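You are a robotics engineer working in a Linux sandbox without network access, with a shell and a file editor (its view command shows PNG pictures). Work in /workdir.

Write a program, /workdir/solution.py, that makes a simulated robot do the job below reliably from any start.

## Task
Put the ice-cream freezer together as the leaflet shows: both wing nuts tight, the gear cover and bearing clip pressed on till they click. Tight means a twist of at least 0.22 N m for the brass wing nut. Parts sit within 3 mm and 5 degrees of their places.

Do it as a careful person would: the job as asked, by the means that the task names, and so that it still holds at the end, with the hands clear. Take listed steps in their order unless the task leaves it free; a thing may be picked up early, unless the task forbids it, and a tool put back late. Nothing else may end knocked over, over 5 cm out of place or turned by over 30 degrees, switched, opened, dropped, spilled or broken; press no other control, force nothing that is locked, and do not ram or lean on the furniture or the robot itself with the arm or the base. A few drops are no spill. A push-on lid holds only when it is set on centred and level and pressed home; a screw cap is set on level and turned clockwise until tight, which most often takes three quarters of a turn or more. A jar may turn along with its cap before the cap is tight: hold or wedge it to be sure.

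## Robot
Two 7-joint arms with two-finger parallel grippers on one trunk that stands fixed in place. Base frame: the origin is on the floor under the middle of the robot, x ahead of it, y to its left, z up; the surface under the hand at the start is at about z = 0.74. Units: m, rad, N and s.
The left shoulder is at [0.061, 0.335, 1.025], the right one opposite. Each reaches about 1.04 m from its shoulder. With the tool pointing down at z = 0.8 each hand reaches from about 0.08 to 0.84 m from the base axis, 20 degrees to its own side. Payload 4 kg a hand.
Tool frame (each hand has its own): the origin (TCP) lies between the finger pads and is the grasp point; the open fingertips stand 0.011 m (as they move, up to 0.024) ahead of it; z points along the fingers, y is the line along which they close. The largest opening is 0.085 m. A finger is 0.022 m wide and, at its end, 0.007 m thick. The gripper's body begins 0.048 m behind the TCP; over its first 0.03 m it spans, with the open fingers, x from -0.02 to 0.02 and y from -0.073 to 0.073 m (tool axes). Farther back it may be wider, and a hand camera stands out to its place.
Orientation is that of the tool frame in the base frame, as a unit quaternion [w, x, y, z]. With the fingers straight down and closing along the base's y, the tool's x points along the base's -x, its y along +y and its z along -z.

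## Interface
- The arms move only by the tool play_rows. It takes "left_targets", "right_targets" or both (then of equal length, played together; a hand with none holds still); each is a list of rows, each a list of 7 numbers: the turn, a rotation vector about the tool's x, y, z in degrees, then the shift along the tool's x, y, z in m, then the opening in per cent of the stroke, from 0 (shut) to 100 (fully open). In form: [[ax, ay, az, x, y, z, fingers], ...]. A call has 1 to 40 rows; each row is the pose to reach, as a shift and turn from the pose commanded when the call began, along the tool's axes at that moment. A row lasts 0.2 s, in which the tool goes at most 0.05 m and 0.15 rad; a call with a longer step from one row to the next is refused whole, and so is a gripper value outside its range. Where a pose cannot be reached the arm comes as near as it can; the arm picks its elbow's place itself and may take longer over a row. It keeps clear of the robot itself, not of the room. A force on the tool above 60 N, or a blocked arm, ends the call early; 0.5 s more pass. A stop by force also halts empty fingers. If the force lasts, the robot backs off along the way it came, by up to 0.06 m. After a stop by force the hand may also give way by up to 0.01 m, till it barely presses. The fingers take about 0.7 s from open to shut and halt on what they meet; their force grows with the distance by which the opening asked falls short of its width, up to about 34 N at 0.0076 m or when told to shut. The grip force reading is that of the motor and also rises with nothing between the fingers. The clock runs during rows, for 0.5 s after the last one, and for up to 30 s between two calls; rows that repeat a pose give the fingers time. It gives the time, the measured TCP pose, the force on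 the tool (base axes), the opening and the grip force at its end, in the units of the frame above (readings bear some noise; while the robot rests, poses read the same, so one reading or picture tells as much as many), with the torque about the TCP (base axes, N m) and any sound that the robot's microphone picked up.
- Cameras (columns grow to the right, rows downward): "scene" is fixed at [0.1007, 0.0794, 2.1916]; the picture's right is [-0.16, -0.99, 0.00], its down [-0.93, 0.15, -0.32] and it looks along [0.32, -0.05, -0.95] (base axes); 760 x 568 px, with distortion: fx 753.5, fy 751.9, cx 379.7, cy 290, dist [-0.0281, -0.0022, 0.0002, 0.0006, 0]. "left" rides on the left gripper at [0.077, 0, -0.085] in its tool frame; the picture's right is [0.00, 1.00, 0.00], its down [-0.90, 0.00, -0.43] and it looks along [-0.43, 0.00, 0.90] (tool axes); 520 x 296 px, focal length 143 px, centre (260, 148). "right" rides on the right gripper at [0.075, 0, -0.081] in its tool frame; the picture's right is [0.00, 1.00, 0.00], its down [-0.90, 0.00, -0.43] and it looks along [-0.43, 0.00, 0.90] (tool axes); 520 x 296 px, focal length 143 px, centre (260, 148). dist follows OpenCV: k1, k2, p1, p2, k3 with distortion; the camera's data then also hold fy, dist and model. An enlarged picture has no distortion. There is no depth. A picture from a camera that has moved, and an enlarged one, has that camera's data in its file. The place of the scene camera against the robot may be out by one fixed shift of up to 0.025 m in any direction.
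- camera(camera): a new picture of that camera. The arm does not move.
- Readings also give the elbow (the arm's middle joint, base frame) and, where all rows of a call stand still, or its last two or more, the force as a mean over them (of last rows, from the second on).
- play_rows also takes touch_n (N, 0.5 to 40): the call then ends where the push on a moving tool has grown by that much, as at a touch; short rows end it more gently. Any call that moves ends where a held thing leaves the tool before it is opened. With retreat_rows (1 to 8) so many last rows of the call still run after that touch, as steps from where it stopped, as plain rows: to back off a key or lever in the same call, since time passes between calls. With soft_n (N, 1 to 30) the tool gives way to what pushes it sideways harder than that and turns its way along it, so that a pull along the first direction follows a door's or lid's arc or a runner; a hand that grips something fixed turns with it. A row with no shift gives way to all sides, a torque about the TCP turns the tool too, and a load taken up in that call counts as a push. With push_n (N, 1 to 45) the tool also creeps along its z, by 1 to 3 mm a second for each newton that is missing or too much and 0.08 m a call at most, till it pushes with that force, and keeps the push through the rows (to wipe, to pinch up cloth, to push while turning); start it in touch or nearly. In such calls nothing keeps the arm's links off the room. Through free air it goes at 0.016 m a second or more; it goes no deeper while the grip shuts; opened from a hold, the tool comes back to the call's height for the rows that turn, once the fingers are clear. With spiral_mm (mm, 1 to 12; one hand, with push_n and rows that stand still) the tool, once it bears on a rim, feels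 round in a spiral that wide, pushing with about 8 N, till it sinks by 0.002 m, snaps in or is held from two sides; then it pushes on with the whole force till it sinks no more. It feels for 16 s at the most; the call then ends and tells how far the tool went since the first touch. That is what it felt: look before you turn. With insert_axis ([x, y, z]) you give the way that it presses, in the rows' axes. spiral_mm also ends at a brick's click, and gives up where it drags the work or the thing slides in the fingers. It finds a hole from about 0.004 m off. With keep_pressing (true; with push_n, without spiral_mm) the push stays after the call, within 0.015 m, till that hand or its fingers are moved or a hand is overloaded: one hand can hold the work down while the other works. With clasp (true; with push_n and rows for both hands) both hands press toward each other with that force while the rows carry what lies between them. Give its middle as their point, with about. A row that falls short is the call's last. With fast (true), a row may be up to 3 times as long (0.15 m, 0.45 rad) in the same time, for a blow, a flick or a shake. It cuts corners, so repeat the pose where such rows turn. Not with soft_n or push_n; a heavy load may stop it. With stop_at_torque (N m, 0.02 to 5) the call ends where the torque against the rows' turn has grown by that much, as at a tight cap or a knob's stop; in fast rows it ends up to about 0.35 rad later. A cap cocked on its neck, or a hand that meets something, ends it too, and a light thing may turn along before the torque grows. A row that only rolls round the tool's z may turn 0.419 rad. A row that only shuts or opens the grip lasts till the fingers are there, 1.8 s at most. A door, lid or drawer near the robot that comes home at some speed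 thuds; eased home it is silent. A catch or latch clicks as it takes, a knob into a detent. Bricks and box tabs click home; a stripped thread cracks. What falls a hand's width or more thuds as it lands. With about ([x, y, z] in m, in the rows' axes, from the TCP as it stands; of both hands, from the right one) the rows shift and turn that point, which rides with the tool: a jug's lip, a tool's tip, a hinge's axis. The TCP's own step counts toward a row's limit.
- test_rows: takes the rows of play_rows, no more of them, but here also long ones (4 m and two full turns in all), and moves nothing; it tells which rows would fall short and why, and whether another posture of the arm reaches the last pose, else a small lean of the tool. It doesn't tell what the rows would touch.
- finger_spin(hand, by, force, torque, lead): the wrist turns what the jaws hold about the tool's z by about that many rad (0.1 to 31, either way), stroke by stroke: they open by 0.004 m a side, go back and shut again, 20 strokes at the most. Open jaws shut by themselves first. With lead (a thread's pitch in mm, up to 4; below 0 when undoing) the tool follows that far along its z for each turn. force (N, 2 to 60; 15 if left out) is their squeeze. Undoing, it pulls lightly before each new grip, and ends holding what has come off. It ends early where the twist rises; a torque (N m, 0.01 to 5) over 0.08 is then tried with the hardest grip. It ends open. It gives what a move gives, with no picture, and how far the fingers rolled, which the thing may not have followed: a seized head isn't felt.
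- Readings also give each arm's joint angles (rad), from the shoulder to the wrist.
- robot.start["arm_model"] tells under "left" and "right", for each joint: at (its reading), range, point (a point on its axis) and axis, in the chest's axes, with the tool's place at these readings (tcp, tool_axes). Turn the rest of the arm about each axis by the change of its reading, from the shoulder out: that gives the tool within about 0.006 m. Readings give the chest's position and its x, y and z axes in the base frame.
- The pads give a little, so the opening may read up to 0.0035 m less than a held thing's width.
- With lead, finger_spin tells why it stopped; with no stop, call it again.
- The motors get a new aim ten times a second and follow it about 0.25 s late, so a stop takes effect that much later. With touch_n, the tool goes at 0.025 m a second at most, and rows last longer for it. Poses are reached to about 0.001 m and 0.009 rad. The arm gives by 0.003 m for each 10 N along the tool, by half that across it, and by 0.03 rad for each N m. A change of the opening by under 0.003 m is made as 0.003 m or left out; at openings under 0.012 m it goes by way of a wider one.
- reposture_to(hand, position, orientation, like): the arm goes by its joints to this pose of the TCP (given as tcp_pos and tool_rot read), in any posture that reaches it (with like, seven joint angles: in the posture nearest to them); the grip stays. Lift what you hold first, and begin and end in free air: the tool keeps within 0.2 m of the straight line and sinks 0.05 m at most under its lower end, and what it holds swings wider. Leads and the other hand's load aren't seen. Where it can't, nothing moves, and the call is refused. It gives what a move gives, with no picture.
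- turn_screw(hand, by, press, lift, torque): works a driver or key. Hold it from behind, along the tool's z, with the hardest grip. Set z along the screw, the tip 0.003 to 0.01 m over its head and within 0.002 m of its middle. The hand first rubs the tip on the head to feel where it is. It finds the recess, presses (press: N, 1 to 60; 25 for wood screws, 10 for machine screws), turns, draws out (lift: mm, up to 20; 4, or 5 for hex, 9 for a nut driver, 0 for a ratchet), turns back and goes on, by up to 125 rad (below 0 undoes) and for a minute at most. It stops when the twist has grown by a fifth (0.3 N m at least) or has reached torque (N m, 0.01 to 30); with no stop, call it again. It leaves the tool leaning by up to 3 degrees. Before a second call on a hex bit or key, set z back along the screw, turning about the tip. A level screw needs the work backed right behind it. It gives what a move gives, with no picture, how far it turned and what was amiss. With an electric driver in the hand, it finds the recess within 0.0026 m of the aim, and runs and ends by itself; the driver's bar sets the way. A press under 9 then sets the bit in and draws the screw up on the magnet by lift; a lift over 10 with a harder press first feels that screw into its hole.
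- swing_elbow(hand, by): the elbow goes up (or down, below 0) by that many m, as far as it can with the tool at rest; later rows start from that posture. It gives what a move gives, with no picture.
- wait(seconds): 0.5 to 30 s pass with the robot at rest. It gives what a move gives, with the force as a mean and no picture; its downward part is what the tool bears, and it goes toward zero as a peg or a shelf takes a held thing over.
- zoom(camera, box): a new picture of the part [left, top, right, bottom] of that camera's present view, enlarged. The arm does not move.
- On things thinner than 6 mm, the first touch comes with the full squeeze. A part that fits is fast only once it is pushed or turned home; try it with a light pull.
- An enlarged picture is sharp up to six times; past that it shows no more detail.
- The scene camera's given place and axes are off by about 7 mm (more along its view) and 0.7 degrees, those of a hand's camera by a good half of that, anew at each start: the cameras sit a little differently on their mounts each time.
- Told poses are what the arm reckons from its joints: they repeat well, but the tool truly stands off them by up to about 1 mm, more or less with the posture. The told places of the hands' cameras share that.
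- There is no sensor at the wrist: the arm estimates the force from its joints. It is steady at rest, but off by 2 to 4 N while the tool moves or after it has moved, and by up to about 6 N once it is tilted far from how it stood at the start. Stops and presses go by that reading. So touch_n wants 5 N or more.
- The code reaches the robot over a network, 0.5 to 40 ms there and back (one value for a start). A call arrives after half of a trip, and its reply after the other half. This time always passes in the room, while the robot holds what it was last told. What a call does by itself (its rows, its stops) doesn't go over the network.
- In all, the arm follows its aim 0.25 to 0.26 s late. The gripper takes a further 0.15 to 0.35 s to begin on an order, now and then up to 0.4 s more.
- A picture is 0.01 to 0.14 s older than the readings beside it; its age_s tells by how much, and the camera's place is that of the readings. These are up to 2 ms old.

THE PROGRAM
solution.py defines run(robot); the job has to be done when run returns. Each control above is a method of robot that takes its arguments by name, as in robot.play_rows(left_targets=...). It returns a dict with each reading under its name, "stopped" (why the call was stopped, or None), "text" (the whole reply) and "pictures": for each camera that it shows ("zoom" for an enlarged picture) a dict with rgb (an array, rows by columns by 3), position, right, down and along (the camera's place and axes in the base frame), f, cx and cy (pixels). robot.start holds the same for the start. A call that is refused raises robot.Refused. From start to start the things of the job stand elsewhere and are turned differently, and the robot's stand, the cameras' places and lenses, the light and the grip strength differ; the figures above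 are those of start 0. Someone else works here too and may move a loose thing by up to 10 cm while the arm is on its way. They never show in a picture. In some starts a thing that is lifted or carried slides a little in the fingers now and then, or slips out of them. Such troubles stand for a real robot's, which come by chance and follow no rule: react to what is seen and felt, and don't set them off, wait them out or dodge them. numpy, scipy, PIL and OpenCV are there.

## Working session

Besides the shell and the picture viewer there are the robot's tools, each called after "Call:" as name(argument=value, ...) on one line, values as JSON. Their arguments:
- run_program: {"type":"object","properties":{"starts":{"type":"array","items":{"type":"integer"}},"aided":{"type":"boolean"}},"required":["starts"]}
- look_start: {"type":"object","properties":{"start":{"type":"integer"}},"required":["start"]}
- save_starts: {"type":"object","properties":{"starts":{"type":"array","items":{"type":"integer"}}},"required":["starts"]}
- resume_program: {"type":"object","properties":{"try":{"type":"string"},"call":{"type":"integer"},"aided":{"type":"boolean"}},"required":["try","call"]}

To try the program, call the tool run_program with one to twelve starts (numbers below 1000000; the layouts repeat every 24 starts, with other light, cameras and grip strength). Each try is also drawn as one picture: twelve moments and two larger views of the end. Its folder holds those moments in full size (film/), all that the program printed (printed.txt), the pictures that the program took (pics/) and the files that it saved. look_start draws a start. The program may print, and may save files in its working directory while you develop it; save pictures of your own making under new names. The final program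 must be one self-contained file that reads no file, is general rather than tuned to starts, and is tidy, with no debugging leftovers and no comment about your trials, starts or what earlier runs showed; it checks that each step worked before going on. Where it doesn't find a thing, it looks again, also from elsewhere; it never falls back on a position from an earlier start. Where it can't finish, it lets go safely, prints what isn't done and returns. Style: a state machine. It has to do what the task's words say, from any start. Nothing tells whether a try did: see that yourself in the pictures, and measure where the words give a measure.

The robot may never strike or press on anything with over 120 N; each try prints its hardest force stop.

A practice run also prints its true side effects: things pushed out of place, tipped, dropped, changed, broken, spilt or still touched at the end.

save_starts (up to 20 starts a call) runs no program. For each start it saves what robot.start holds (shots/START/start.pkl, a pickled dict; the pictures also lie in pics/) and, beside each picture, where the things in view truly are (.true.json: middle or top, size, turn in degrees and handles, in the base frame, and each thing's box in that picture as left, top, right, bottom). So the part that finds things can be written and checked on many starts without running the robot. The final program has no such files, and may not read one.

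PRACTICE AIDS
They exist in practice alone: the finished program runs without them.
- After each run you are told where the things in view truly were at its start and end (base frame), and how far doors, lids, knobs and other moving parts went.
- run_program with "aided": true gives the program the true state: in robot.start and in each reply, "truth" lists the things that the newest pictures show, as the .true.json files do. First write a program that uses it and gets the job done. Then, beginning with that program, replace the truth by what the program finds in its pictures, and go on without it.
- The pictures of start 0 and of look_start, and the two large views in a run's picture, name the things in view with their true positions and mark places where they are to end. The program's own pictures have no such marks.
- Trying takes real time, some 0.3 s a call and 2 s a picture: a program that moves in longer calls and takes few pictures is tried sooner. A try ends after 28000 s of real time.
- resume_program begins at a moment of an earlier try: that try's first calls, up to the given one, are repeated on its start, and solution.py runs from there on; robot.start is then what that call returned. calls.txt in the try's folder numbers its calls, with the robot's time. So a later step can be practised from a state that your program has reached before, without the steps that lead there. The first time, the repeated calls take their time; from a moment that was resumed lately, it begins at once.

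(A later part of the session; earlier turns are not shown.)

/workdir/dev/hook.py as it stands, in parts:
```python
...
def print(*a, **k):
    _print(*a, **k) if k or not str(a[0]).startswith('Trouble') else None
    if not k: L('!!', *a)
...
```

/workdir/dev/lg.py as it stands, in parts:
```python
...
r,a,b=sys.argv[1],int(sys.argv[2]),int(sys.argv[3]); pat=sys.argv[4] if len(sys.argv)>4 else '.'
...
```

```bash
cd /workdir; python3 dev/lg.py 027_start129 140 285 . 200 | cut -c1-200
```

```text
140 r 2r  (627.0 -66.5 1027.1 -22.0 -9.8 -0.4) e(0.7 0.6 -0.1) F(-1 -0 -3) Tz-0.07 w11.6 J82,-45,1339  
141 r 1r t (625.7 -66.8 1024.4 -22.0 -10.0 0.1) e(-0.6 0.3 0.2) F(0 -0 -3) Tz-0.06 w11.6 J81,-45,1342  
142 r 3r t (626.8 -67.2 1018.7 -21.9 -10.1 0) e(0.5 -0.1 -0.5) F(0 0 -3) Tz0.01 w11.6 J80,-45,1341  
143 r 6r t (625.9 -66.6 1011.8 -21.9 -10.1 0) e(-0.4 0.5 0.6) F(0 -0 -5) Tz-0.06 w11.6 J78,-45,1341  
144 r 22r t (625.9 -67.0 901.6 -21.5 -10.1 -0.1) e(-0.4 0.1 -0.6) F(1 -0 -3) Tz-0.07 w11.6 J62,-46,1321  
145 r 2r t (626.5 -67.7 897.5 -22.0 -9.5 0.2) e(0.2 -0.6 0.3) F(-0 -0 -3) Tz-0.10 w11.6 J61,-46,1319  
146 r 6r t (626.6 -67.0 894.8 -22.0 -10.1 0) e(0.3 0.1 5.6) F(1 -0 -2) Tz-0.11 w11.6 J61,-46,1318 TOUCH
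147 SUNK dasher True 1.6 off (0.2 0.1)
147 == release dasher
148 r 2r  (626.5 -67.0 894.8 -22.0 -9.9 -0.1) e(0 0 0) F(1 -0 -1) Tz-0.10 w27.9 J61,-46,1318  
149 r 6r  (627.2 -67.2 956.2 -22.0 -10.1 0) e(0.7 -0.2 0.3) F(-0 -1 -1) Tz-0.24 w27.9 J70,-46,1333  
149 == check dasher
150 r 3r  (626.8 -67.0 959.8 -21.5 -10.0 0) e(-0.4 0.2 -0.2) F(0 -0 -1) Tz-0.12 w60.1 J70,-45,1334  
152 r 4r  (572.1 -46.5 969.9 -21.5 -10.0 0) e(-0.1 0.5 -0.1) F(-0 0 -1) Tz-0.15 w60.1 J68,-50,1361  
154 r 2r  (571.6 -47.4 975.0 -21.5 -10.0 0) e(-0.2 -0.2 0) F(-0 0 -1) Tz-0.12 w60.1 J68,-50,1362  
155 FIT#83 tub [56] share 0.79 d(-0.4 -0.4 0 0) (629.6 -68.6 740.0 -96.8) 
155 FIT#84 tub [56] share 0.78 d(-0.2 -0.1 0 0 0 21.0) (629.6 -68.4 740.0 -96.8) 
155 FIT#85 dasher [54, 55] share 0.66 d(-0.9 -1.1 0 0 0 -2.1) (631.0 -69.5 766.0 81.0) 
155 FIT#86 dasher [54, 55] share 0.73 d(0.1 0.2 0 0 0 -2.1) (630.9 -69.4 760.5 81.1) 
155 FIT#87 dasher [54, 55] share 0.78 d(0.1 0.3 0 0 0 -1.8) (630.6 -69.2 756.0 81.3) 
155 == tick_off dasher
155 == choose scraper
155 PLAN left  scraper cost 3.0 (687.3 339.9 863.2 -66.2 -19.0 -0.4) -> (633.7 -45.9 878.7 -86.7 -15.0 0) cpu 0.1
155 == approach scraper
156 r 18r  (399.0 -449.7 1081.2 -0.5 0.2 -0.1) e(-1.0 0.3 1.2) F(-1 -0 0) Tz-0.11 w60.1 J81,22,1442  
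157 l 19r  (686.9 339.6 892.4 -65.9 -19.1 -0.4) e(-0.4 -0.3 -0.8) F(2 1 2) Tz-0.09 w22.7 J63,85,1311  
158 FIT#88 scraper [57] share 0.74 d(0.5 0.4 0 0 0 7.0) (688.0 337.4 850.4 108.6 4.0 0) 
159 l 3r  (687.2 340.5 887.9 -59.5 -18.8 -0.8) e(0.6 0.4 0.7) F(0 1 -1) Tz0.01 w22.7 J60,80,1315  
160 FIT#89 scraper [58] share 0.71 d(0 -0.1 0 0 0 0.1) (688.1 337.4 850.4 108.7 4.0 0) 
160 == grasp scraper
161 l 4r t (686.2 340.0 870.5 -59.0 -18.8 -0.9) e(-0.5 -0.1 -0.7) F(1 1 2) Tz0.12 w22.7 J58,80,1310  
162 l 3r t (686.5 339.7 863.4 -59.0 -19.1 -1.0) e(-0.2 -0.4 0.2) F(1 0 2) Tz0.04 w22.7 J57,80,1307  
163 l 2r  (686.5 339.8 863.2 -58.9 -19.1 -1.0) e(0 0.1 -0.2) F(0 2 2) Tz-0.08 w14.8 J57,80,1307  
164 FIT#90 scraper [59] share 0.78 d(-0.2 0.5 0 0 0 -1.3) (687.7 337.1 850.4 107.4 4.0 0) 
164 == lift scraper
165 l 3r  (686.9 339.3 870.8 -59.2 -15.2 -0.1) e(0.1 0.4 0.4) F(0 -2 -1) Tz-0.12 w14.8 J59,77,1310  
166 l 4r  (686.9 339.2 888.1 -59.2 -15.2 -0.1) e(0.1 0.3 -0.3) F(-0 -0 -2) Tz-0.19 w14.4 J61,76,1316  
166 == aim scraper
167 l 21r  (593.4 -19.6 1053.9 -85.2 -15.1 -0.2) e(1.2 -1.1 -0.6) F(1 2 -1) Tz-0.11 w14.4 J84,58,1340  
168 FIT#91 tub [60] share 0.75 d(-0.9 0.8 0 0) (630.5 -67.8 740.0 -96.8) 
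168 FIT#92 tub [60] share 0.74 d(-0.1 -0.1 0 0 0 21.1) (630.5 -67.7 740.0 -96.7) 
169 l 3r  (624.3 -18.0 1039.4 -85.2 -15.1 -0.2) e(0.2 0.3 -0.1) F(0 -0 -0) Tz-0.02 w14.4 J87,58,1314  
170 FIT#93 dasher [61] share 0.81 d(-0.1 -0.2 0 0 0 -0.1) (631.8 -68.5 756.0 81.4) 
170 == insert scraper
171 l 5r  (634.8 -45.0 1002.1 -85.2 -15.0 -0.1) e(-0.1 0.3 0.4) F(1 -1 2) Tz0.02 w14.4 J84,57,1290  
172 FIT#94 scraper [62] share 0.49 d(0.1 0 0.2 0 0.1 0) (634.8 -47.0 989.3 81.4) 
172 FIT#95 scraper [62] share 0.61 d(0.6 0.1 -0.4 0.9 1.0 0.4) (634.8 -46.5 988.8 81.9 0.9 0.9) 
172 SLIDE scraper (0 0.6 -0.4 0.9 1.0 0.4)  cpu 0.4
173 l 2r  (634.3 -46.4 996.9 -85.9 -14.3 1.1) e(-0.4 -0.3 0.8) F(2 2 -1) Tz-0.19 w14.4 J82,58,1293  
174 l 2r t (634.1 -50.1 991.8 -85.9 -14.4 1.0) e(0 0 -1.3) F(1) Tz-0.13 w14.4 J81,58,1291  
175 l 2r t (634.3 -50.5 988.9 -85.9 -14.4 1.0) e(0.2 -0.4 0.8) F(0 1 0) Tz-0.06 w14.4 J81,58,1291  
176 l 6r t (634.5 -50.0 980.0 -85.9 -14.3 1.1) e(0.4 0.1 -0.1) F(2 0 -1) Tz-0.05 w14.4 J79,58,1291  
177 l 4r t (635.2 -43.1 962.9 -85.9 -14.5 0.9) e(0.1 0.5 -0.2) F(2 -0 0) Tz-0.02 w14.4 J76,60,1293  
178 l 2r t (634.2 -43.9 957.8 -85.9 -14.4 1.0) e(-0.9 -0.3 -0.3) F(-0 -0 2) Tz0.00 w14.4 J75,60,1292  
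179 l 6r t (635.1 -43.3 950.3 -85.9 -14.3 1.1) e(0 0.3 0.2) F(1 -0 2) Tz-0.07 w14.4 J74,60,1291  
180 l 10r t (635.0 -46.2 904.8 -85.9 -14.4 1.0) e(0.3 -0.1 -0.3) F(1) Tz0.09 w14.4 J68,61,1281  
181 l 2r t (634.8 -46.5 900.4 -85.9 -14.0 0.8) e(0.1 -0.4 0.3) F(-0 1 1) Tz0.13 w14.4 J68,61,1278  
182 l 6r t (634.5 -46.0 893.2 -85.9 -14.4 1.0) e(-0.2 0.1 1.1) F(-0 0 2) Tz0.11 w14.4 J66,61,1278  
183 l 2r t (634.1 -45.9 892.8 -85.9 -14.4 1.0) e(-0.6 0.2 4.7) F(1 -0 1) Tz0.07 w14.4 J66,61,1278 TOUCH
183 SUNK scraper False 13.7 off (-0.6 0.2)
184 l 17r  (634.2 -45.7 995.5 -85.9 -14.4 1.0) e(0.1 0.2 -0.6) F(4 0 -0) Tz-0.18 w14.4 J82,58,1294  
184 == aim scraper
185 l 5r  (609.7 -1.1 1055.0 -85.9 -14.4 1.0) e(-0.5 -0.1 0.1) F(0 -1 -1) Tz-0.01 w14.4 J85,60,1337  
186 FIT#96 tub [63] share 0.75 d(0.1 -0.2 0 0) (630.3 -67.9 740.0 -96.7) 
186 FIT#97 tub [63] share 0.75 d(-0.2 -0.2 0 0 0 21.0) (630.2 -67.7 740.0 -96.7) 
187 l 2r  (626.5 -16.5 1039.3 -85.9 -14.4 1.0) e(0.3 0.3 -0.6) F(3 1 2) Tz-0.14 w14.4 J86,59,1315  
188 FIT#98 dasher [64] share 0.81 d(-0.5 -0.4 0 0 0 0.1) (631.9 -69.2 756.0 81.5) 
188 == insert scraper
189 l 5r  (635.0 -47.1 1002.4 -85.9 -14.4 1.0) e(0.2 -0.4 0.3) F(2 2 2) Tz-0.02 w14.4 J83,57,1292  
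190 FIT#99 scraper [65] share 0.63 d(0 0 0 0) (635.3 -48.4 989.0 81.4) 
190 FIT#100 scraper [65] share 0.65 d(-0.1 -0.1 0 0.3 -0.1 0.5) (635.3 -48.5 989.1 81.9 0 0.3) 
190 held scraper (0 0 0 0)  cpu 0.4
191 l 2r  (634.4 -46.6 997.6 -85.6 -14.2 1.2) e(-0.4 0.1 1.5) F(2 -1 0) Tz-0.16 w14.4 J82,57,1294  
192 l 2r t (634.1 -50.8 991.8 -86.1 -14.3 1.2) e(-0.1 -0.1 -1.3) F(0 2 1) Tz-0.04 w14.4 J81,57,1291  
193 l 2r t (634.4 -50.4 987.5 -85.8 -14.6 0.7) e(0.2 0.3 -0.6) F(3 1 2) Tz-0.04 w14.4 J81,58,1289  
194 l 5r t (634.0 -50.9 981.2 -85.6 -14.4 1.2) e(-0.2 -0.2 1.1) F(0 -0 0) Tz0.04 w14.4 J79,57,1291  
195 l 4r t (635.2 -44.1 962.2 -86.1 -14.3 1.1) e(0.1 0.2 -0.9) F(0 -0 0) Tz0.10 w14.4 J76,59,1292  
196 l 2r t (635.4 -44.2 958.3 -85.5 -14.4 0.8) e(0.3 0.1 0.2) F(2 -1 1) Tz-0.10 w14.4 J76,59,1290  
197 l 6r t (635.0 -44.2 950.4 -85.7 -14.3 0.9) e(-0.1 0.1 0.3) F(1 -1 1) Tz-0.07 w14.4 J74,59,1290  
198 l 10r t (634.6 -46.5 904.7 -86.1 -14.3 1.1) e(-0.2 0.2 -0.4) F(1 -0 0) Tz0.05 w14.4 J68,61,1281  
199 l 2r t (634.5 -46.9 900.0 -86.1 -14.3 1.1) e(-0.3 -0.2 -0.1) F(0 -1 -0) Tz0.11 w14.4 J67,61,1279  
200 l 6r t (635.1 -46.8 893.7 -85.6 -14.2 1.1) e(0.3 -0.1 1.6) F(1 2 3) Tz0.04 w14.4 J66,61,1278  
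201 l 2r t (634.2 -46.6 892.8 -85.6 -14.4 1.1) e(-0.6 0.1 0.7) F(0 2 5) Tz0.04 w14.4 J66,61,1278  
202 l 1r t (635.1 -46.5 892.5 -86.0 -14.6 1.0) e(0.3 0.2 4.4) F(-4 4 9) Tz0.08 w14.4 J66,61,1277  
203 l 2r  (634.9 -46.4 892.4 -86.2 -14.8 1.3) e(0.7 -0.6 2.9) F(-4 4 13) Tz0.03 w14.4 J65,61,1279  
203 SUNK scraper False 13.3 off (0.1 0.3)
204 l 17r  (635.8 -45.6 993.7 -86.3 -15.2 1.4) e(0.4 0.3 -9.7) F(1 -1 -2) Tz-0.08 w14.4 J80,59,1296  
204 == aim scraper
205 l 5r  (609.5 -1.5 1055.5 -86.1 -14.2 1.2) e(-0.5 -0.4 0.6) F(1 -1 0) Tz-0.01 w14.4 J85,60,1336  
206 FIT#101 tub [66] share 0.77 d(-0.2 0 0 0) (630.3 -67.7 740.0 -96.7) 
206 FIT#102 tub [66] share 0.77 d(0 -0.2 0 0 0 21.0) (630.2 -67.6 740.0 -96.7) 
207 l 2r  (627.2 -17.3 1038.8 -85.5 -14.4 0.7) e(0.7 -0.1 -1.1) F(0 1 0) Tz0.00 w14.4 J87,58,1313  
208 FIT#103 dasher [67] share 0.81 d(-0.6 -0.4 0 0 0 -0.3) (632.2 -69.6 756.0 81.2) 
208 == insert scraper
209 l 6r  (635.1 -47.2 1003.0 -86.1 -14.3 1.1) e(-0.1 0 0.9) F(2 1 -1) Tz-0.25 w14.4 J83,57,1291  
210 FIT#104 scraper [68] share 0.64 d(0 0 0 0) (635.4 -48.5 989.6 81.3 -0.1 -0.1) 
210 FIT#105 scraper [68] share 0.65 d(0.2 0 -0.6 0.4 0 0.1) (635.4 -48.3 989.0 81.3 0 0.3) 
210 held scraper (0 0 0 0)  cpu 0.4
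211 l 2r  (634.8 -46.4 995.5 -86.1 -14.3 1.1) e(-0.4 0.8 -0.6) F(-0 0 2) Tz-0.03 w14.4 J82,58,1292  
212 l 2r t (635.1 -51.0 993.9 -86.1 -14.3 1.1) e(0.5 0.1 0.8) F(2 0 -1) Tz-0.14 w14.4 J82,57,1289  
213 l 3r t (634.7 -51.6 988.1 -86.6 -14.3 1.1) e(0.1 -0.5 0) F(1 0 1) Tz-0.08 w14.4 J81,58,1289  
214 l 6r t (634.9 -51.1 979.2 -86.2 -14.4 0.7) e(0.3 0 -0.9) F(1 -0 1) Tz0.13 w14.4 J80,58,1288  
215 l 4r t (634.9 -44.9 963.3 -85.7 -14.3 1.2) e(-0.7 -0.2 0.2) F(1 0 1) Tz0.03 w14.4 J76,58,1292  
216 l 3r t (635.6 -44.6 958.3 -86.2 -14.5 0.7) e(0 0.1 0.2) F(0 1 2) Tz0.13 w14.4 J76,59,1289  
217 l 6r t (635.9 -44.4 949.4 -86.2 -14.2 1.2) e(0.3 0.3 -0.7) F(2 -0 1) Tz-0.05 w14.4 J74,59,1289  
218 l 9r t (635.0 -47.1 905.2 -86.2 -14.2 1.2) e(-0.2 0.1 0.1) F(1 3 -1) Tz0.23 w14.4 J68,61,1280  
219 l 3r t (635.6 -47.6 900.8 -86.2 -14.9 1.1) e(0.4 -0.4 0.7) F(2 0 2) Tz0.20 w14.4 J67,61,1279  
220 l 6r t (635.4 -46.8 893.7 -86.2 -14.4 0.7) e(0.2 0.4 1.6) F(1 1 5) Tz0.17 w14.4 J67,61,1276  
221 l 2r t (634.4 -47.0 892.9 -85.8 -14.1 1.4) e(-0.8 0.2 0.8) F(-0 2 7) Tz0.14 w14.4 J66,61,1278  
222 l 1r t (634.8 -46.9 892.7 -86.4 -14.3 1.0) e(-0.4 0.3 4.6) F(-2 4 13) Tz0.00 w14.4 J66,61,1276  
222 SUNK scraper False 13.6 off (-0.4 0.3)
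222 !! Trouble: the scraper does not go in
222 == recover scraper
222 == put_back scraper
223 l 23r  (688.8 338.0 990.9 -58.7 -14.2 1.0) e(0.3 -0.4 -7.6) F(1 -0 0) Tz0.06 w14.4 J74,69,1341  
224 FIT#106 scraper [69] share 0.57 d(0 0 0 0) (689.6 337.0 977.5 108.6 -0.2 0.1) 
224 FIT#107 scraper [69] share 0.57 d(0.4 0 -0.9 0 0.1 0.1) (689.5 337.3 976.7 108.7 -0.1 0.1) 
224 held scraper (0 0 0 0)  cpu 0.3
225 l 3r t (689.1 334.1 977.9 -58.7 -14.2 1.0) e(0.5 -0.5 0.2) F(2) Tz0.12 w14.4 J73,70,1339  
226 l 3r t (688.0 334.7 972.5 -58.7 -14.7 1.0) e(-0.6 0.1 -0.2) F(2 1 -1) Tz-0.10 w14.4 J71,70,1340  
227 l 6r t (689.0 334.6 964.5 -58.3 -14.2 1.0) e(0.4 0 -0.2) F(2 0 1) Tz0.14 w14.4 J70,70,1337  
228 l 4r t (686.7 340.8 948.0 -58.8 -14.4 1.0) e(0.2 0 0.3) F(2 -1 1) Tz-0.01 w14.4 J68,72,1335  
229 l 3r t (686.6 340.9 942.6 -58.8 -14.2 1.0) e(0.1 0.1 -0.1) F(0 1 2) Tz0.06 w14.4 J67,72,1333  
230 l 6r t (686.0 340.4 933.8 -58.3 -14.7 1.0) e(-0.5 -0.4 -0.9) F(1 1 1) Tz0.12 w14.4 J65,72,1333  
231 l 9r t (687.8 338.9 890.6 -58.3 -14.3 1.0) e(0.5 0.5 0.9) F(-0 -0 2) Tz0.29 w14.4 J60,73,1319  
232 l 3r t (687.1 338.1 885.3 -58.8 -14.4 1.0) e(-0.2 -0.3 0.6) F(2 -1 1) Tz0.10 w14.4 J59,73,1318  
233 l 6r t (687.2 338.8 876.3 -58.8 -14.4 1.0) e(-0.1 0.4 -0.4) F(1 -0 -1) Tz0.05 w14.4 J58,74,1315  
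234 l 1r t (687.2 338.6 874.6 -58.4 -14.3 1.5) e(-0.1 0.2 1.9) F(-1 -0 3) Tz0.13 w14.4 J57,73,1316  
235 l 1r t (687.5 338.4 874.0 -58.9 -14.4 1.0) e(0.2 0 1.3) F(-1 -0 6) Tz0.14 w14.4 J58,74,1314  
236 l 3r t (687.5 337.7 873.2 -58.4 -14.5 1.0) e(0.2 -0.7 5.5) F(0 0 2) Tz0.09 w14.4 J57,73,1314 TOUCH
237 l 2r  (687.0 337.7 872.8 -58.4 -14.5 1.1) e(-0.6 -0.1 2.6) F(-1 0 5) Tz0.05 w14.4 J57,74,1314  
238 l 2r  (687.2 337.9 872.7 -58.5 -14.5 1.2) e(0.5 0.1 2.9) F(-1 -0 8) Tz0.03 w14.4 J57,74,1314  
239 l 2r  (687.4 338.0 872.7 -58.6 -14.5 1.3) e(0.5 0.2 3.0) F(-2 -0 12) Tz0.03 w14.4 J57,74,1314  
239 SUNK scraper False 9.0 off (0.1 -0.4)
240 l 2r  (687.5 338.1 872.1 -58.6 -14.5 1.3) e(-0.2 -0.1 -9.1) F(1 -1 2) Tz0.03 w23.1 J57,74,1315  
241 l 4r  (687.6 338.7 902.3 -58.6 -14.5 1.3) e(0.1 0.6 0.2) F(3 1 -2) Tz-0.34 w23.1 J61,73,1324  
241 == survey scraper
242 l 18r  (394.3 506.8 1100.6 -0.1 0.1 0.2) e(0.3 -0.1 0.6) F(2 -0 1) Tz-0.06 w85.2 J85,32,1440  
244 l 12r  (688.1 507.4 1099.2 0 -20.0 -0.2) e(-0.2 0.5 -0.8) F(1 -1 0) Tz0.12 w85.2 J76,26,1370  
246 l 8r  (689.1 325.7 1100.6 0.1 -20.0 -0.1) e(0.8 -1.2 0.6) F(1 1 1) Tz0.12 w85.2 J71,7,1388  
248 l 8r  (688.0 147.8 1099.3 0.1 -20.0 -0.1) e(-0.3 0.9 -0.7) F(2 1 -0) Tz0.00 w85.2 J75,-13,1368  
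250 l 7r  (548.5 86.7 1100.2 0 -19.8 0.2) e(0.2 -0.2 0.2) F(2 0 -0) Tz0.17 w85.2 J67,-28,1419  
252 l 7r  (394.1 147.7 1100.0 -0.2 0 0.1) e(0.1 0.8 0) F(2) Tz0.07 w85.2 J85,-25,1440  
254 l 8r  (393.3 327.1 1100.0 0.3 0 -0.1) e(-0.7 0.2 0) F(2 -3 -0) Tz-0.06 w85.2 J83,1,1445  
256 l 6r  (400.6 449.4 1079.5 -0.5 -0.3 0.1) e(0.6 -0.6 -0.5) F(2 -2 0) Tz-0.07 w85.2 J80,26,1442  
257 r 4r  (391.2 -511.1 1100.1 0 0.1 0) e(-0.1 0 0.1) F(-1 -1 -1) Tz-0.09 w84.8 J85,34,1440  
259 r 12r  (686.5 -510.3 1100.4 0.1 -20.2 0) e(0.2 0.8 0.4) F(0 1 -2) Tz-0.12 w84.8 J76,28,1370  
261 r 8r  (686.5 -330.9 1100.3 0.3 -20.2 -0.2) e(0.2 0.2 0.3) F(1 1 -2) Tz-0.11 w84.8 J71,9,1389  
263 r 8r  (687.2 -151.4 1100.1 -0.4 -19.7 0.3) e(0.9 -0.3 0.1) F(1 2 -4) Tz-0.21 w84.8 J75,-10,1367  
265 r 7r  (545.9 -91.5 1100.1 -0.2 -20.0 0) e(-0.4 -0.4 0.1) F(1 1 -3) Tz-0.04 w84.8 J67,-26,1420  
267 r 7r  (391.6 -151.0 1099.8 0.3 0 -0.1) e(0.3 0.1 -0.2) F(0 -1 -0) Tz-0.09 w84.8 J84,-24,1440  
269 r 8r  (391.3 -331.7 1099.9 0 0 -0.2) e(0 -0.6 -0.1) F(-2 -0 -2) Tz-0.12 w84.8 J83,2,1445  
270 FIT#108 tub [81, 80, 74] share 0.74 d(0.7 -0.5 0 0 0 -0.3) (629.8 -68.4 740.0 -96.9) 
270 FIT#109 tub [81, 80, 74] share 0.77 d(0 -0.2 0 0 0 42.0) (629.7 -68.2 740.0 -96.9) 
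270 LOCATE 0.5998263313324135
270 FIT#110 drying stand [72, 73, 71] share 0.60 d(0 0 0 0) (699.0 307.6 740.0 108.1) 
270 LOCATE 0.7272191775294783
270 FIT#111 gear frame [79, 78, 80] share 0.73 d(0 0 0 0) (661.5 -364.1 740.0 -90.4) 
270 LOCATE 0.7511379741309683
270 FIT#112 lid [76, 75, 74] share 0.75 d(0 0 0 0) (568.1 274.0 740.0 0) 
270 LOCATE 0.6249331347956442
270 FIT#113 crank [83, 77, 82] share 0.62 d(0 0 0 0) (532.6 -366.7 749.8 100.8 2.0 -5.8) 
270 LOCATE 0.6247072860602043
270 FIT#114 gear cover [80, 73] share 0.62 d(0 0 0 0) (808.4 -10.9 740.0 0) 
270 FIT#115 scraper [72, 71] share 0.71 d(-0.1 0.1 0 0 0 -0.4) (689.3 336.9 850.4 107.7 4.0 0) 
270 FIT#116 scraper [72, 73, 74] share 0.74 d(-0.3 0 0 0 0 0.6) (708.5 278.4 850.4 -71.3 4.0 0) 
270 FIT#117 scraper [72, 71] share 0.71 d(0 0 0 0) (689.3 336.9 850.4 107.8 4.0 0) 
270 LOCATE 0.5122838761375058
270 FIT#118 crown gear [82, 83, 81] share 0.79 d(-2.9 3.6 0 0 0 30.5) (446.0 -198.6 740.0 58.1) 
270 LOCATE 0.767460484342484
270 FIT#119 spacer [82, 81, 74] share 0.77 d(0 0 0 0) (494.6 -77.9 740.0 0) 
270 LOCATE 0.4743491397689445
270 FIT#120 spacer [82, 81, 74] share 0.48 d(0 -0.1 -0.2 -0.3) (508.7 -82.9 756.0 163.7 90.0 0) 
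270 LOCATE 0.7498073636797793
270 FIT#121 spacer [73, 74, 72] share 0.75 d(0 0 0 0 0 -0.1) (733.0 152.0 740.0 -2.6) 
270 LOCATE 0.5104049630182015
270 FIT#122 spacer [77, 83] share 0.51 d(0 0 0 0) (559.3 -509.8 756.0 122.3 90.0 0) 
270 LOCATE 0.7683294669952477
270 FIT#123 bearing clip [77, 83] share 0.77 d(0 0 0 0) (550.7 -495.6 740.0 32.4) 
270 LOCATE 0.5247362709514098
270 FIT#124 bearing clip [77, 83] share 0.52 d(0 0 0 0) (545.6 -487.8 748.9 33.0 0 90.0) 
270 LOCATE 0.4724135564699198
270 FIT#125 bearing clip [77, 83] share 0.47 d(0 0 0 -0.1) (536.8 -503.8 755.8 32.0 90.0 0) 
270 LOCATE 0.6301127852528643
270 FIT#126 bearing clip [77, 83] share 0.63 d(0 0 0 0) (550.5 -495.6 759.7 32.2 0 180.0) 
270 LOCATE 0.7403906031084874
270 FIT#127 wing nut [78, 79] share 0.74 d(0 0 0 0) (796.8 -558.1 740.0 76.8) 
270 LOCATE 0.5020005999764572
270 FIT#128 wing nut [78, 79] share 0.51 d(-0.1 0 0 0 0.7 0) (788.1 -556.4 750.0 79.2 0 90.0) 
270 LOCATE 0.5277568602643048
270 FIT#129 wing nut [78, 79] share 0.53 d(0 0 0 0 -0.2 0.1) (792.2 -556.9 753.8 73.3 0 121.0) 
270 LOCATE 0.626411465042993
270 FIT#130 wing nut [78, 79] share 0.63 d(-0.8 0.1 0 0 0 0.2) (797.4 -559.7 761.4 78.3 0 180.0) 
270 LOCATE 0.7412713925002345
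270 FIT#131 wing nut [78, 79] share 0.74 d(0 0 0 0) (673.2 -551.1 740.0 152.0) 
270 LOCATE 0.5023230605925911
270 FIT#132 wing nut [78, 79] share 0.51 d(-0.3 0 0.3 0 2.1 0) (673.9 -544.5 750.0 -10.3 0 90.0) 
270 LOCATE 0.5202015855672623
270 FIT#133 wing nut [78, 79] share 0.52 d(0.1 -0.1 -0.1 0) (677.7 -545.9 753.8 -28.5 0 121.0) 
270 LOCATE 0.5739690692388882
270 FIT#134 wing nut [78, 79] share 0.57 d(0 0 0 0) (676.6 -552.8 761.4 150.9 0 180.0) 
270 == choose scraper
270 PLAN left  scraper cost 3.9 (691.8 329.1 864.4 107.8 -21.0 0) -> (629.7 -82.4 879.1 -99.1 -25.0 0) cpu 0.1
270 == approach scraper
271 r 6r  (400.0 -450.5 1080.1 0 -0.2 0.3) e(0 -0.5 0.1) F(0 1 -1) Tz-0.15 w84.8 J81,27,1441  
272 l 28r  (691.5 330.4 893.4 107.8 -20.9 0.3) e(-0.3 1.3 -1.0) F(3 1 1) Tz0.17 w23.1 J92,-100,1198  
273 FIT#135 scraper [84] share 0.79 d(-0.3 0.3 0 0 0 0.3) (689.1 336.5 850.4 108.1 4.0 0) 
274 l 2r  (691.3 329.1 887.8 107.8 -20.9 0.3) e(-0.4 0.3 -0.6) F(2 0 2) Tz0.17 w23.1 J91,-100,1196  
275 FIT#136 scraper [85] share 0.79 d(0.3 0.1 0 0 0 0.3) (689.0 336.8 850.4 108.4 4.0 0) 
275 == grasp scraper
276 l 4r t (692.2 328.8 872.6 108.6 -21.0 -0.2) e(0.6 -0.2 0.2) F(2 0 2) Tz0.02 w23.1 J89,-100,1188  
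277 l 3r t (690.8 329.1 864.4 108.6 -21.0 -0.2) e(-0.8 0.1 0) F(3 0 2) Tz0.17 w23.1 J88,-100,1186  
278 l 2r  (691.3 329.1 864.7 108.5 -21.5 -0.1) e(0.5 0 0.3) F(0 -1 0) Tz0.09 w14.4 J89,-100,1183  
279 FIT#137 scraper [86] share 0.71 d(-0.2 0.1 0 0 0 0.3) (688.9 336.5 850.4 108.7 4.0 0) 
279 == lift scraper
280 l 3r  (691.9 328.3 870.9 108.4 -25.1 -0.1) e(0.3 0.1 -0.2) F(2 1 -2) Tz0.09 w14.4 J92,-102,1172  
281 l 4r  (691.6 327.9 889.3 108.4 -25.6 0.1) e(0 -0.3 0.2) F(3 1 -1) Tz0.03 w14.4 J95,-102,1177  
281 == aim scraper
282 l 40r  (641.4 101.9 1049.8 -31.3 -25.6 0.3) e(13.6 58.7 -3.1) F(1 1 -0) Tz0.00 w0 J53,24,1399 the held thing left the tool{heard: thud
282 !! Trouble: the scraper has slipped out of the fingers
282 == recover scraper
283 l 2r  (641.6 102.3 1050.1 -31.2 -25.6 0.4) e(-50.0 -225.6 160.8) F(1 1 -1) Tz0.00 w22.7 J53,24,1399  
284 l reposture_to {position: [0.4, 0.45, 1.08], orientation: [0, 1.0, 0, 0], like: [-0.33, 0.15, 0, 1.55, 0, 1.4, 0.33]} (399.6 449.9 1080.5 0.1 -0.2 0)  F(2 -0 -1) Tz-0.05 w22.7 J80,20,1443  
284 == survey scraper
285 l 3r  (434.4 447.3 1099.1 0.1 0 -0.1) e(0.4 0.4 -0.9) F(0 -1 0) Tz-0.16 w85.2 J85,18,1438  
```

```bash
cd /workdir; grep -h "SUNK scraper" runs/0{17,18,19,2[0-7]}_*/log.txt | awk '{print $(NF-4), $(NF-3)}' | sort | uniq -c | sort -k2,2 -k3,3n | awk '{printf "%s:%s x%s; ", $2,$3,$1}'; echo; python3 dev/lg.py 027_start124 125 215 . 170 | cut -c1-170 | grep -v "tub \[" | awk 'NR>8'
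```

```text
False:3.2 x1; False:3.3 x1; False:3.4 x1; False:3.5 x1; False:9.0 x1; False:13.3 x1; False:13.6 x1; False:13.7 x1; False:14.0 x1; False:14.3 x1; False:15.5 x1; False:32.2 x1; False:73.8 x1; False:74.0 x2; False:75.1 x1; False:75.3 x1; False:79.8 x1; False:81.3 x1; True:-1.3 x1; True:-0.6 x1; True:-0.4 x1; True:-0.2 x2; True:0.1 x4; True:0.2 x19; True:0.3 x5; True:0.4 x17; True:0.5 x11; True:0.6 x5; True:0.7 x5; True:0.8 x2; True:0.9 x2; True:1.1 x2; True:1.4 x1; True:1.5 x1; True:1.6 x1; True:1.7 x1; True:1.8 x1; True:2.0 x1; True:2.1 x2; True:2.5 x1; True:2.7 x1; 
130 l 1r t (599.0 42.1 991.1 -91.9 -0.3 -0.2) e(0 0 0.5) F(-1 -0 -0) Tz0.13 w14.4 J86,64,1322  
131 l 3r t (599.0 41.9 984.6 -91.9 0.5 0) e(0 -0.2 -1.0) F(-1 -2 1) Tz0.06 w14.4 J85,63,1321  
132 l 5r t (598.6 41.6 978.4 -91.9 -0.2 -0.2) e(-0.4 -0.5 0.8) F(0 -1 2) Tz0.00 w14.4 J84,64,1321  
133 l 4r t (599.0 36.9 960.1 -91.9 0 -0.2) e(0 1.3 -0.5) F(-0 1 3) Tz0.24 w14.4 J82,63,1316  
134 l 2r t (598.4 35.2 955.7 -92.4 -0.1 -0.6) e(-0.6 -0.4 0.1) F(-0 1 2) Tz0.08 w14.4 J82,64,1314  
135 l 6r t (599.3 35.5 947.4 -91.9 -0.1 0.1) e(0.3 -0.1 -0.2) F(0 2 0) Tz0.13 w14.4 J79,63,1315  
136 l 9r t (598.9 37.4 903.0 -91.9 -0.2 -0.4) e(-0.1 -0.7 0.4) F(0 0 1) Tz0.14 w14.4 J73,63,1305  
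137 l 3r t (598.9 37.8 897.8 -91.9 -0.3 -0.3) e(-0.1 -0.3 0.2) F(0 -0 0) Tz0.18 w14.4 J72,63,1304  
138 l 6r t (598.7 37.8 891.2 -92.3 0.2 0) e(-0.3 -0.3 1.6) F(-1 0 3) Tz0.23 w14.4 J71,63,1302  
139 l 2r t (598.9 38.0 890.9 -92.4 -0.2 -0.5) e(-0.1 -0.1 1.3) F(-2 -0 5) Tz0.19 w14.4 J72,63,1301  
140 l 2r t (599.7 37.9 890.9 -91.9 0.1 -0.1) e(0.7 -0.2 5.3) F(-2 0 1) Tz0.00 w14.4 J71,63,1302 TOUCH
140 SUNK scraper False 14.3 off (0.7 -0.2)
141 l 17r  (600.0 38.7 993.0 -91.9) e(0.3 0.8 -0.6) F(0 -0 1) Tz0.07 w14.4 J87,63,1320  
141 == aim scraper
142 l 7r  (603.6 122.3 1052.5 -92.1 -0.2 -0.3) e(0.3 0.3 0.1) F(-1 1 2) Tz0.17 w14.4 J93,70,1348  
144 l 2r  (605.2 135.8 1037.7 -92.1 -0.2 -0.3) e(-0.2 -0.4 0.3) F(-1 1 0) Tz0.00 w14.4 J89,72,1351  
145 FIT#55 dasher [47] share 0.81 d(0 0.4 0 0 0 1.8) (598.4 60.9 756.0 91.6) 
145 == insert scraper
146 l 7r  (599.1 38.8 999.1 -90.2 0.2 -0.1) e(0.1 0.6 -0.5) F(1 -2 -0) Tz0.08 w14.4 J88,61,1320  
147 FIT#56 scraper [48] share 0.68 d(0 0 -0.1 0 0.3 0) (599.0 40.2 988.1 -88.3 0.6 0.1) 
147 FIT#57 scraper [48] share 0.73 d(0.3 0.1 0 -0.4 0.6 -0.3) (599.1 39.9 988.2 -88.6 0.9 -0.2) 
147 SLIDE scraper (0.1 -0.3 0 -0.4 0.6 -0.3)  cpu 0.6
148 l 2r  (598.8 38.0 993.5 -90.2 -0.9 -0.1) e(-0.1 -0.6 -0.1) F(1 -1 -0) Tz0.16 w14.4 J86,61,1322  
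149 l 2r t (598.9 42.6 991.1 -89.8 -0.6 0.3) e(0.1 0 0.5) F(1 -1 1) Tz0.21 w14.4 J85,61,1326  
150 l 3r t (599.1 42.6 985.0 -89.8 -0.6 0.3) e(0.3 0 -0.6) F(1 -1 0) Tz0.21 w14.4 J84,61,1324  
151 l 5r t (598.2 42.2 978.0 -90.3 -0.9 -0.2) e(-0.6 -0.4 0.4) F(0 -1 1) Tz0.33 w14.4 J83,61,1323  
152 l 4r t (599.4 36.8 960.7 -90.2 -0.5 0.2) e(0.5 0.7 0.1) F(0 1 2) Tz0.07 w14.4 J81,61,1318  
153 l 3r t (599.1 35.7 954.9 -89.7 -0.7 0.4) e(0.2 -0.4 -0.7) F(-1) Tz0.09 w14.4 J79,61,1319  
154 l 5r t (598.6 36.3 948.1 -90.3 -0.5 0.3) e(-0.3 0.2 0.5) F(-1 0 1) Tz0.15 w14.4 J78,61,1317  
155 l 10r t (598.9 37.9 902.7 -89.7 -1.1 0.1) e(0 -0.7 0.1) F(-1 2 2) Tz0.11 w14.4 J72,61,1308  
156 l 3r t (598.6 38.4 897.3 -90.2 -1.1 0) e(-0.3 -0.2 -0.3) F(-1 1 2) Tz0.09 w14.4 J71,62,1307  
157 l 6r t (599.2 38.3 891.4 -90.2 -0.4 0.2) e(0.3 -0.3 1.8) F(-2 -1 4) Tz0.15 w14.4 J70,61,1305  
158 l 2r t (598.5 38.3 890.7 -89.8 -0.6 0.4) e(-0.4 -0.3 1.1) F(-2 -1 5) Tz0.06 w14.4 J70,61,1306  
159 l 2r t (599.0 38.8 890.6 -90.4 -1.1 0.1) e(0.1 0.2 5.0) F(-1 -1 0) Tz0.14 w14.4 J70,62,1305 TOUCH
160 l 2r  (599.1 38.8 887.1 -89.8 -0.6 -0.1) e(0.3 0.1 -0.5) F(-0 -2 1) Tz0.10 w14.4 J70,61,1303  
161 l 2r  (599.2 38.8 883.9 -89.8 -0.6 -0.1) e(0.2 0.3 -0.2) F(-1 -2 1) Tz0.23 w14.4 J70,61,1302  
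162 l 2r  (598.6 38.9 881.6 -89.8 -0.6 -0.1) e(-0.4 0.4 0.7) F(-0 -2 -0) Tz0.25 w14.4 J69,61,1301  
163 l 2r  (598.9 37.9 878.2 -89.8 -0.6 -0.1) e(0.3 -0.7 -0.4) F(-1 -1 0) Tz0.24 w14.4 J69,61,1300  
163 SUNK scraper True 1.6 off (0 -0.7)
163 == release scraper
164 l 2r  (599.1 38.0 877.9 -89.4 0 -0.3) e(-0.3 -0.1 0.1) F(-1 -1 -1) Tz0.12 w23.2 J70,60,1298  
165 l 4r  (599.1 38.1 908.2 -89.4 -0.1 -0.2) e(0 0.1 0.3) F(2 -0 -0) Tz0.10 w23.2 J74,60,1306  
165 == check scraper
166 l 4r  (598.8 38.5 960.2 -89.4 -0.1 -0.2) e(-0.3 0.4 0.2) F(2 -0 1) Tz0.02 w60.4 J81,60,1317  
168 l 4r  (602.2 109.1 970.3 -89.4 -0.2 -0.2) e(0 0.1 0.3) F(-0 -1 -2) Tz0.15 w60.4 J79,66,1340  
170 l 2r  (599.5 107.6 974.0 -89.4 -0.1 -0.2) e(0 0.2 -1.0) F(-0 1 -0) Tz0.19 w60.4 J79,66,1342  
171 FIT#60 scraper [49, 50] share 0.57 d(1.4 0.3 0 0 0 1.8) (599.3 38.5 875.7 -86.4) 
171 FIT#61 scraper [49, 50] share 0.65 d(0.7 -0.3 0 0 0 2.6) (599.1 37.8 870.2 -85.7) 
171 FIT#62 scraper [49, 50] share 0.70 d(-1.1 0.2 0 0 0 2.8) (599.3 38.9 865.7 -85.4) 
171 == tick_off scraper
171 == choose scraper
171 PLAN left  scraper cost 0.2 (662.5 399.1 861.3 69.3 -4.0 0) -> (597.7 83.6 876.6 -88.3) cpu 0
171 == approach scraper
172 l 39r  (662.6 398.3 891.8 69.3 -4.0 0) e(0.1 -0.8 0.5) F(0 1 1) Tz-0.06 w23.2 J70,-49,1298  
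173 FIT#63 scraper [52] share 0.80 d(-2.0 -2.8 0 0 0 0.3) (661.2 403.6 850.5 -110.4 4.0 0) 
174 l 2r  (660.2 402.2 885.2 69.7 -4.1 0.1) e(-0.4 0.3 -0.2) F(0 -0 1) Tz0.35 w23.2 J69,-48,1297  
175 FIT#64 scraper [53] share 0.79 d(-0.1 0 0 0 0 0.4) (661.2 403.7 850.6 -109.9 4.0 0.1) 
175 == grasp scraper
176 l 4r t (660.9 402.0 869.6 70.3 -3.7 -0.3) e(0.3 0 0.2) F(-0 1 2) Tz0.05 w23.2 J67,-48,1292  
177 l 3r t (660.7 402.4 861.4 69.7 -4.0 0) e(0.1 0.4 0) F(0 1 1) Tz-0.02 w23.2 J66,-48,1289  
178 l 2r  (660.7 402.4 861.4 69.7 -4.0 0) e(0 0 0) F(0 1 1) Tz-0.03 w14.4 J66,-48,1289  
179 FIT#65 scraper [54] share 0.79 d(-0.1 -0.2 0 0 0 -1.6) (661.1 403.8 850.6 -111.5 4.0 0) 
179 == lift scraper
180 l 3r  (661.1 402.6 868.8 69.8 -0.2 -0.1) e(0.1 -0.5 0.3) F(0 0 -0) Tz-0.10 w14.4 J70,-47,1287  
181 l 4r  (660.6 403.3 887.0 69.8 -0.2 -0.1) e(-0.4 0.2 0.5) F(-0 1 -1) Tz0.11 w14.4 J72,-47,1294  
181 == aim scraper
182 l 40r  (597.4 122.9 1051.9 -87.0) e(0.6 0.1 -0.5) F(0 1 0) Tz0.06 w14.4 J91,67,1354  
183 l 1r  (597.5 123.0 1052.1 -87.0) e(0.7 0.2 -0.3) F(0 1 0) Tz0.06 w14.4 J91,67,1354  
185 l 2r  (597.7 136.3 1038.3 -87.0) e(-1.2 -0.3 0.9) F(0 -1 1) Tz0.00 w14.4 J88,68,1358  
186 FIT#68 dasher [56] share 0.81 d(-1.1 -0.1 0 0 0 2.1) (598.7 59.8 756.0 93.9) 
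186 == insert scraper
187 l 5r  (597.2 82.4 999.5 -85.1 -0.2 0) e(0.1 0.6 -0.1) F(-0 0 -1) Tz0.10 w14.4 J84,61,1340  
188 FIT#69 scraper [57] share 0.72 d(0 0 0 0) (597.4 81.7 988.6 93.7 0.1 0) 
188 FIT#70 scraper [57] share 0.74 d(0 0 0 0.1 -0.1 1.2) (597.3 81.7 988.6 94.9 0.1 0.1) 
188 held scraper (0 0 0 0)  cpu 0.5
189 l 2r  (596.6 81.4 993.4 -85.1 -0.2 -0.1) e(-0.5 -0.4 -0.2) F(-1 0 1) Tz-0.04 w14.4 J83,61,1340  
190 l 1r t (598.1 77.9 990.3 -85.1 -0.2 -0.1) e(0.8 0 -0.3) F(-1 0 1) Tz0.06 w14.4 J83,61,1337  
191 l 2r t (597.4 77.9 985.6 -85.1 0.5 0.2) e(0.1 0 0) F(-0 0 -0) Tz0.16 w14.4 J82,60,1337  
192 l 6r t (597.8 78.2 977.5 -84.7) e(0.5 0.3 -0.1) F(-0 1 0) Tz0.22 w14.4 J81,60,1336  
193 l 4r t (596.7 83.5 960.9 -84.7) e(-0.2 -0.8 0.3) F(0 0 -0) Tz-0.03 w14.4 J78,61,1336  
194 l 3r t (597.1 84.4 956.6 -85.1 -0.3 0.1) e(0.2 0.1 1.0) F(-1 1 1) Tz0.02 w14.4 J77,61,1336  
195 l 6r t (596.7 84.3 947.2 -85.1 -0.2 0) e(-0.2 0 -0.4) F(-1 -0 0) Tz-0.15 w14.4 J76,61,1334  
196 l 9r t (597.0 82.1 902.0 -84.7 0.1 -0.2) e(-0.1 0.3 -0.6) F(0 1 0) Tz0.02 w14.4 J70,61,1322  
197 l 2r t (596.6 82.2 897.3 -84.7 0.2 -0.2) e(-0.5 0.4 -0.3) F(-0 1 -0) Tz0.16 w14.4 J69,61,1320  
198 l 6r t (597.1 81.4 890.7 -85.1 0 0.2) e(0 -0.4 1.1) F(-2 3 2) Tz-0.14 w14.4 J67,61,1320  
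199 l 2r t (596.8 81.7 890.6 -85.1 0 0.2) e(-0.3 -0.1 5.0) F(-1 2 1) Tz-0.15 w14.4 J67,61,1320 TOUCH
199 SUNK scraper False 14.0 off (-0.3 -0.1)
200 l 17r  (597.1 81.8 993.4 -85.1 -0.1 0.2) e(0.3 0.1 -0.2) F(0 -1 0) Tz0.00 w14.4 J83,61,1340  
200 == aim scraper
201 l 5r  (593.6 122.8 1052.6 -85.1 -0.1 0.2) e(-0.6 0.4 0.2) F(-0 0 1) Tz-0.02 w14.4 J91,64,1358  
203 l 2r  (596.8 134.9 1037.4 -84.7 -0.1 -0.2) e(0.4 -0.7 0) F(-0 1 0) Tz0.09 w14.4 J88,65,1358  
204 FIT#73 dasher [59] share 0.81 d(-0.1 0 0 0 0 -0.2) (598.8 59.8 756.0 93.6) 
204 == insert scraper
205 l 5r  (597.2 82.3 999.1 -85.1 0 0.3) e(0 0.4 -0.5) F(0 -0 2) Tz0.10 w14.4 J84,60,1341  
206 FIT#74 scraper [60] share 0.71 d(0 0 0 0) (597.4 81.6 988.2 93.7 -0.1 -0.3) 
206 FIT#75 scraper [60] share 0.74 d(0.1 0.1 -0.1 0 0 1.1) (597.3 81.7 988.1 94.8 -0.1 -0.3) 
206 held scraper (0 0 0 0)  cpu 0.5
207 l 2r  (597.3 82.3 993.5 -85.1 -0.2 -0.3) e(0.1 0.4 -0.1) F(1 -0 1) Tz0.08 w14.4 J83,60,1339  
208 l 2r t (597.7 77.7 991.6 -85.6 0 0.3) e(0.2 -0.2 1.0) F(0 0 1) Tz0.05 w14.4 J83,60,1339  
209 l 3r t (596.9 77.2 984.8 -85.1 0.2 -0.3) e(-0.6 -0.7 -0.8) F(0 -0 -0) Tz0.14 w14.4 J83,60,1335  
210 l 5r t (598.2 78.3 977.4 -85.1 -0.2 -0.1) e(0.7 0.4 -0.2) F(0 1 -0) Tz0.22 w14.4 J81,60,1336  
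211 l 4r t (596.7 83.9 960.6 -85.2 -0.1 0.4) e(-0.4 -0.4 0) F(1 -0 1) Tz0.27 w14.4 J77,60,1337  
212 l 3r t (597.4 85.2 956.0 -85.2 0.2 -0.3) e(0.3 0.9 0.4) F(0 -0 2) Tz0.22 w14.4 J78,61,1334  
213 l 6r t (597.2 83.9 947.7 -85.2 -0.1 0.4) e(0.1 -0.4 0.1) F(1 -1 0) Tz0.08 w14.4 J75,61,1335  
214 l 10r t (596.7 82.2 902.3 -85.2 -0.2 -0.2) e(-0.5 0.3 -0.3) F(-0 1 1) Tz0.07 w14.4 J69,61,1322  
215 l 2r t (596.9 81.5 897.9 -85.1 -0.1 0.2) e(-0.3 -0.4 0.3) F(0 1 0) Tz0.09 w14.4 J68,61,1322  
```

```bash
cd /workdir; cat > dev/catches.py <<'E'
import re,sys,glob,collections
C=collections.defaultdict(list)
for f in sorted(sum([glob.glob(f'/workdir/runs/{r}_start*/log.txt') for r in sys.argv[1:]],[])):
    rows=[];state=''
    for l in open(f):
        m=re.search(r'== (\w+)',l)
        if m: rows=[];state=m[1]
        m=re.search(r'\] +[lr] (\d+)r (\{.*?\})? ?\((\S+) (\S+) (\S+) .*?e\((\S+) (\S+) (\S+) .*F\((\S+) (\S+) (\S+)\)(.*)',l)
        if m: rows.append((float(m[5]),float(m[8]),float(m[11]),m[2] or '', m[12]))
        m=re.search(r'SUNK (.*) (True|False) (\S+) off',l)
        if m and rows and state=='insert':
            z0=rows[-1][0]-float(m[3])
            hs=sorted({round(z-z0) for z,e,F,o,r in rows if 'touch' in o and e>2.5 and z-z0>1.5},reverse=True)
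            C[m[1]]+=hs
            C[m[1]+' spirals']+=[round(rows[i-1][0]-z0) for i,r in enumerate(rows) if 'spiral' in r[3]]
            C[m[1]+' n']+=[0]
for k,v in C.items(): print(k,sorted(collections.Counter(v).items(),reverse=True))
E
python3 dev/catches.py 023 027; python3 dev/lg.py 027_start124 728 803 "==|!!|thud|crank" 200 | cut -c1-200 | head -50
```

```text
cream cylinder [(3, 1)]
cream cylinder spirals [(7, 1)]
cream cylinder n [(0, 24)]
dasher [(10, 1), (2, 2)]
dasher spirals []
dasher n [(0, 25)]
scraper [(114, 1), (113, 1), (80, 1), (78, 1), (77, 1), (75, 1), (74, 1), (72, 1), (32, 1), (16, 3), (14, 5), (13, 1), (4, 1), (3, 5), (2, 2)]
scraper spirals [(102, 1), (76, 2), (75, 1), (74, 1), (72, 1), (15, 1)]
scraper n [(0, 61)]
lid []
lid spirals []
lid n [(0, 23)]
spacer [(33, 5), (32, 3), (15, 1)]
spacer spirals []
spacer n [(0, 46)]
gear frame [(9, 2), (8, 7), (7, 7), (6, 1), (2, 1)]
gear frame spirals [(8, 3), (4, 6), (3, 1)]
gear frame n [(0, 23)]
wing nut [(7, 1)]
wing nut spirals []
wing nut n [(0, 46)]
crown gear []
crown gear spirals [(15, 1)]
crown gear n [(0, 23)]
crank []
crank spirals []
crank n [(0, 22)]
gear cover []
gear cover spirals []
gear cover n [(0, 22)]
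bearing clip [(7, 2)]
bearing clip spirals []
bearing clip n [(0, 28)]
728 == tick_off crown gear
728 == choose crank
728 PLAN right  crank cost 2.1 (516.1 -209.1 769.9 111.5 -12.9 -5.9) -> (657.1 59.6 940.0 -3.0 -15.0 0) cpu 0
728 == approach crank
730 FIT#236 crank [173] share 0.64 d(0 0.4 0 0 0 -0.1) (515.7 -203.4 749.8 109.9 2.0 -5.8) 
732 FIT#237 crank [174] share 0.60 d(0.2 -0.1 0 0) (515.7 -203.2 749.8 109.9 2.0 -5.8) 
732 == grasp crank
736 FIT#238 crank [175] share 0.62 d(-0.1 -0.1 0 0 0 -0.4) (515.8 -203.2 749.8 109.5 2.0 -5.8) 
736 == lift crank
738 == aim crank
739 r 33r  (514.9 -210.0 952.8 111.1 -12.7 -6.3) e(2.2 -242.6 -43.7) F(-1 1 0) Tz-0.08 w0 J57,99,1399 the held thing left the tool{heard: thud
739 !! Trouble: the crank has slipped out of the fingers
739 == recover crank
742 == survey crank
771 FIT#242 crank [179] share 0.24 d(1.7 5.0 0 0 0 -7.3) (665.6 65.1 920.0 -9.3) 
771 FIT#243 crank [] share 0.00 d(0 0 0 0) (0 0 749.8 0 2.0 -5.8) 
801 FIT#252 crank [] share 0.00 d(0 0 0 0) (0 0 749.8 0 2.0 -5.8) 
801 == choose crank
801 !! Trouble: the crank was not found
801 == recover crank
802 == survey crank
```

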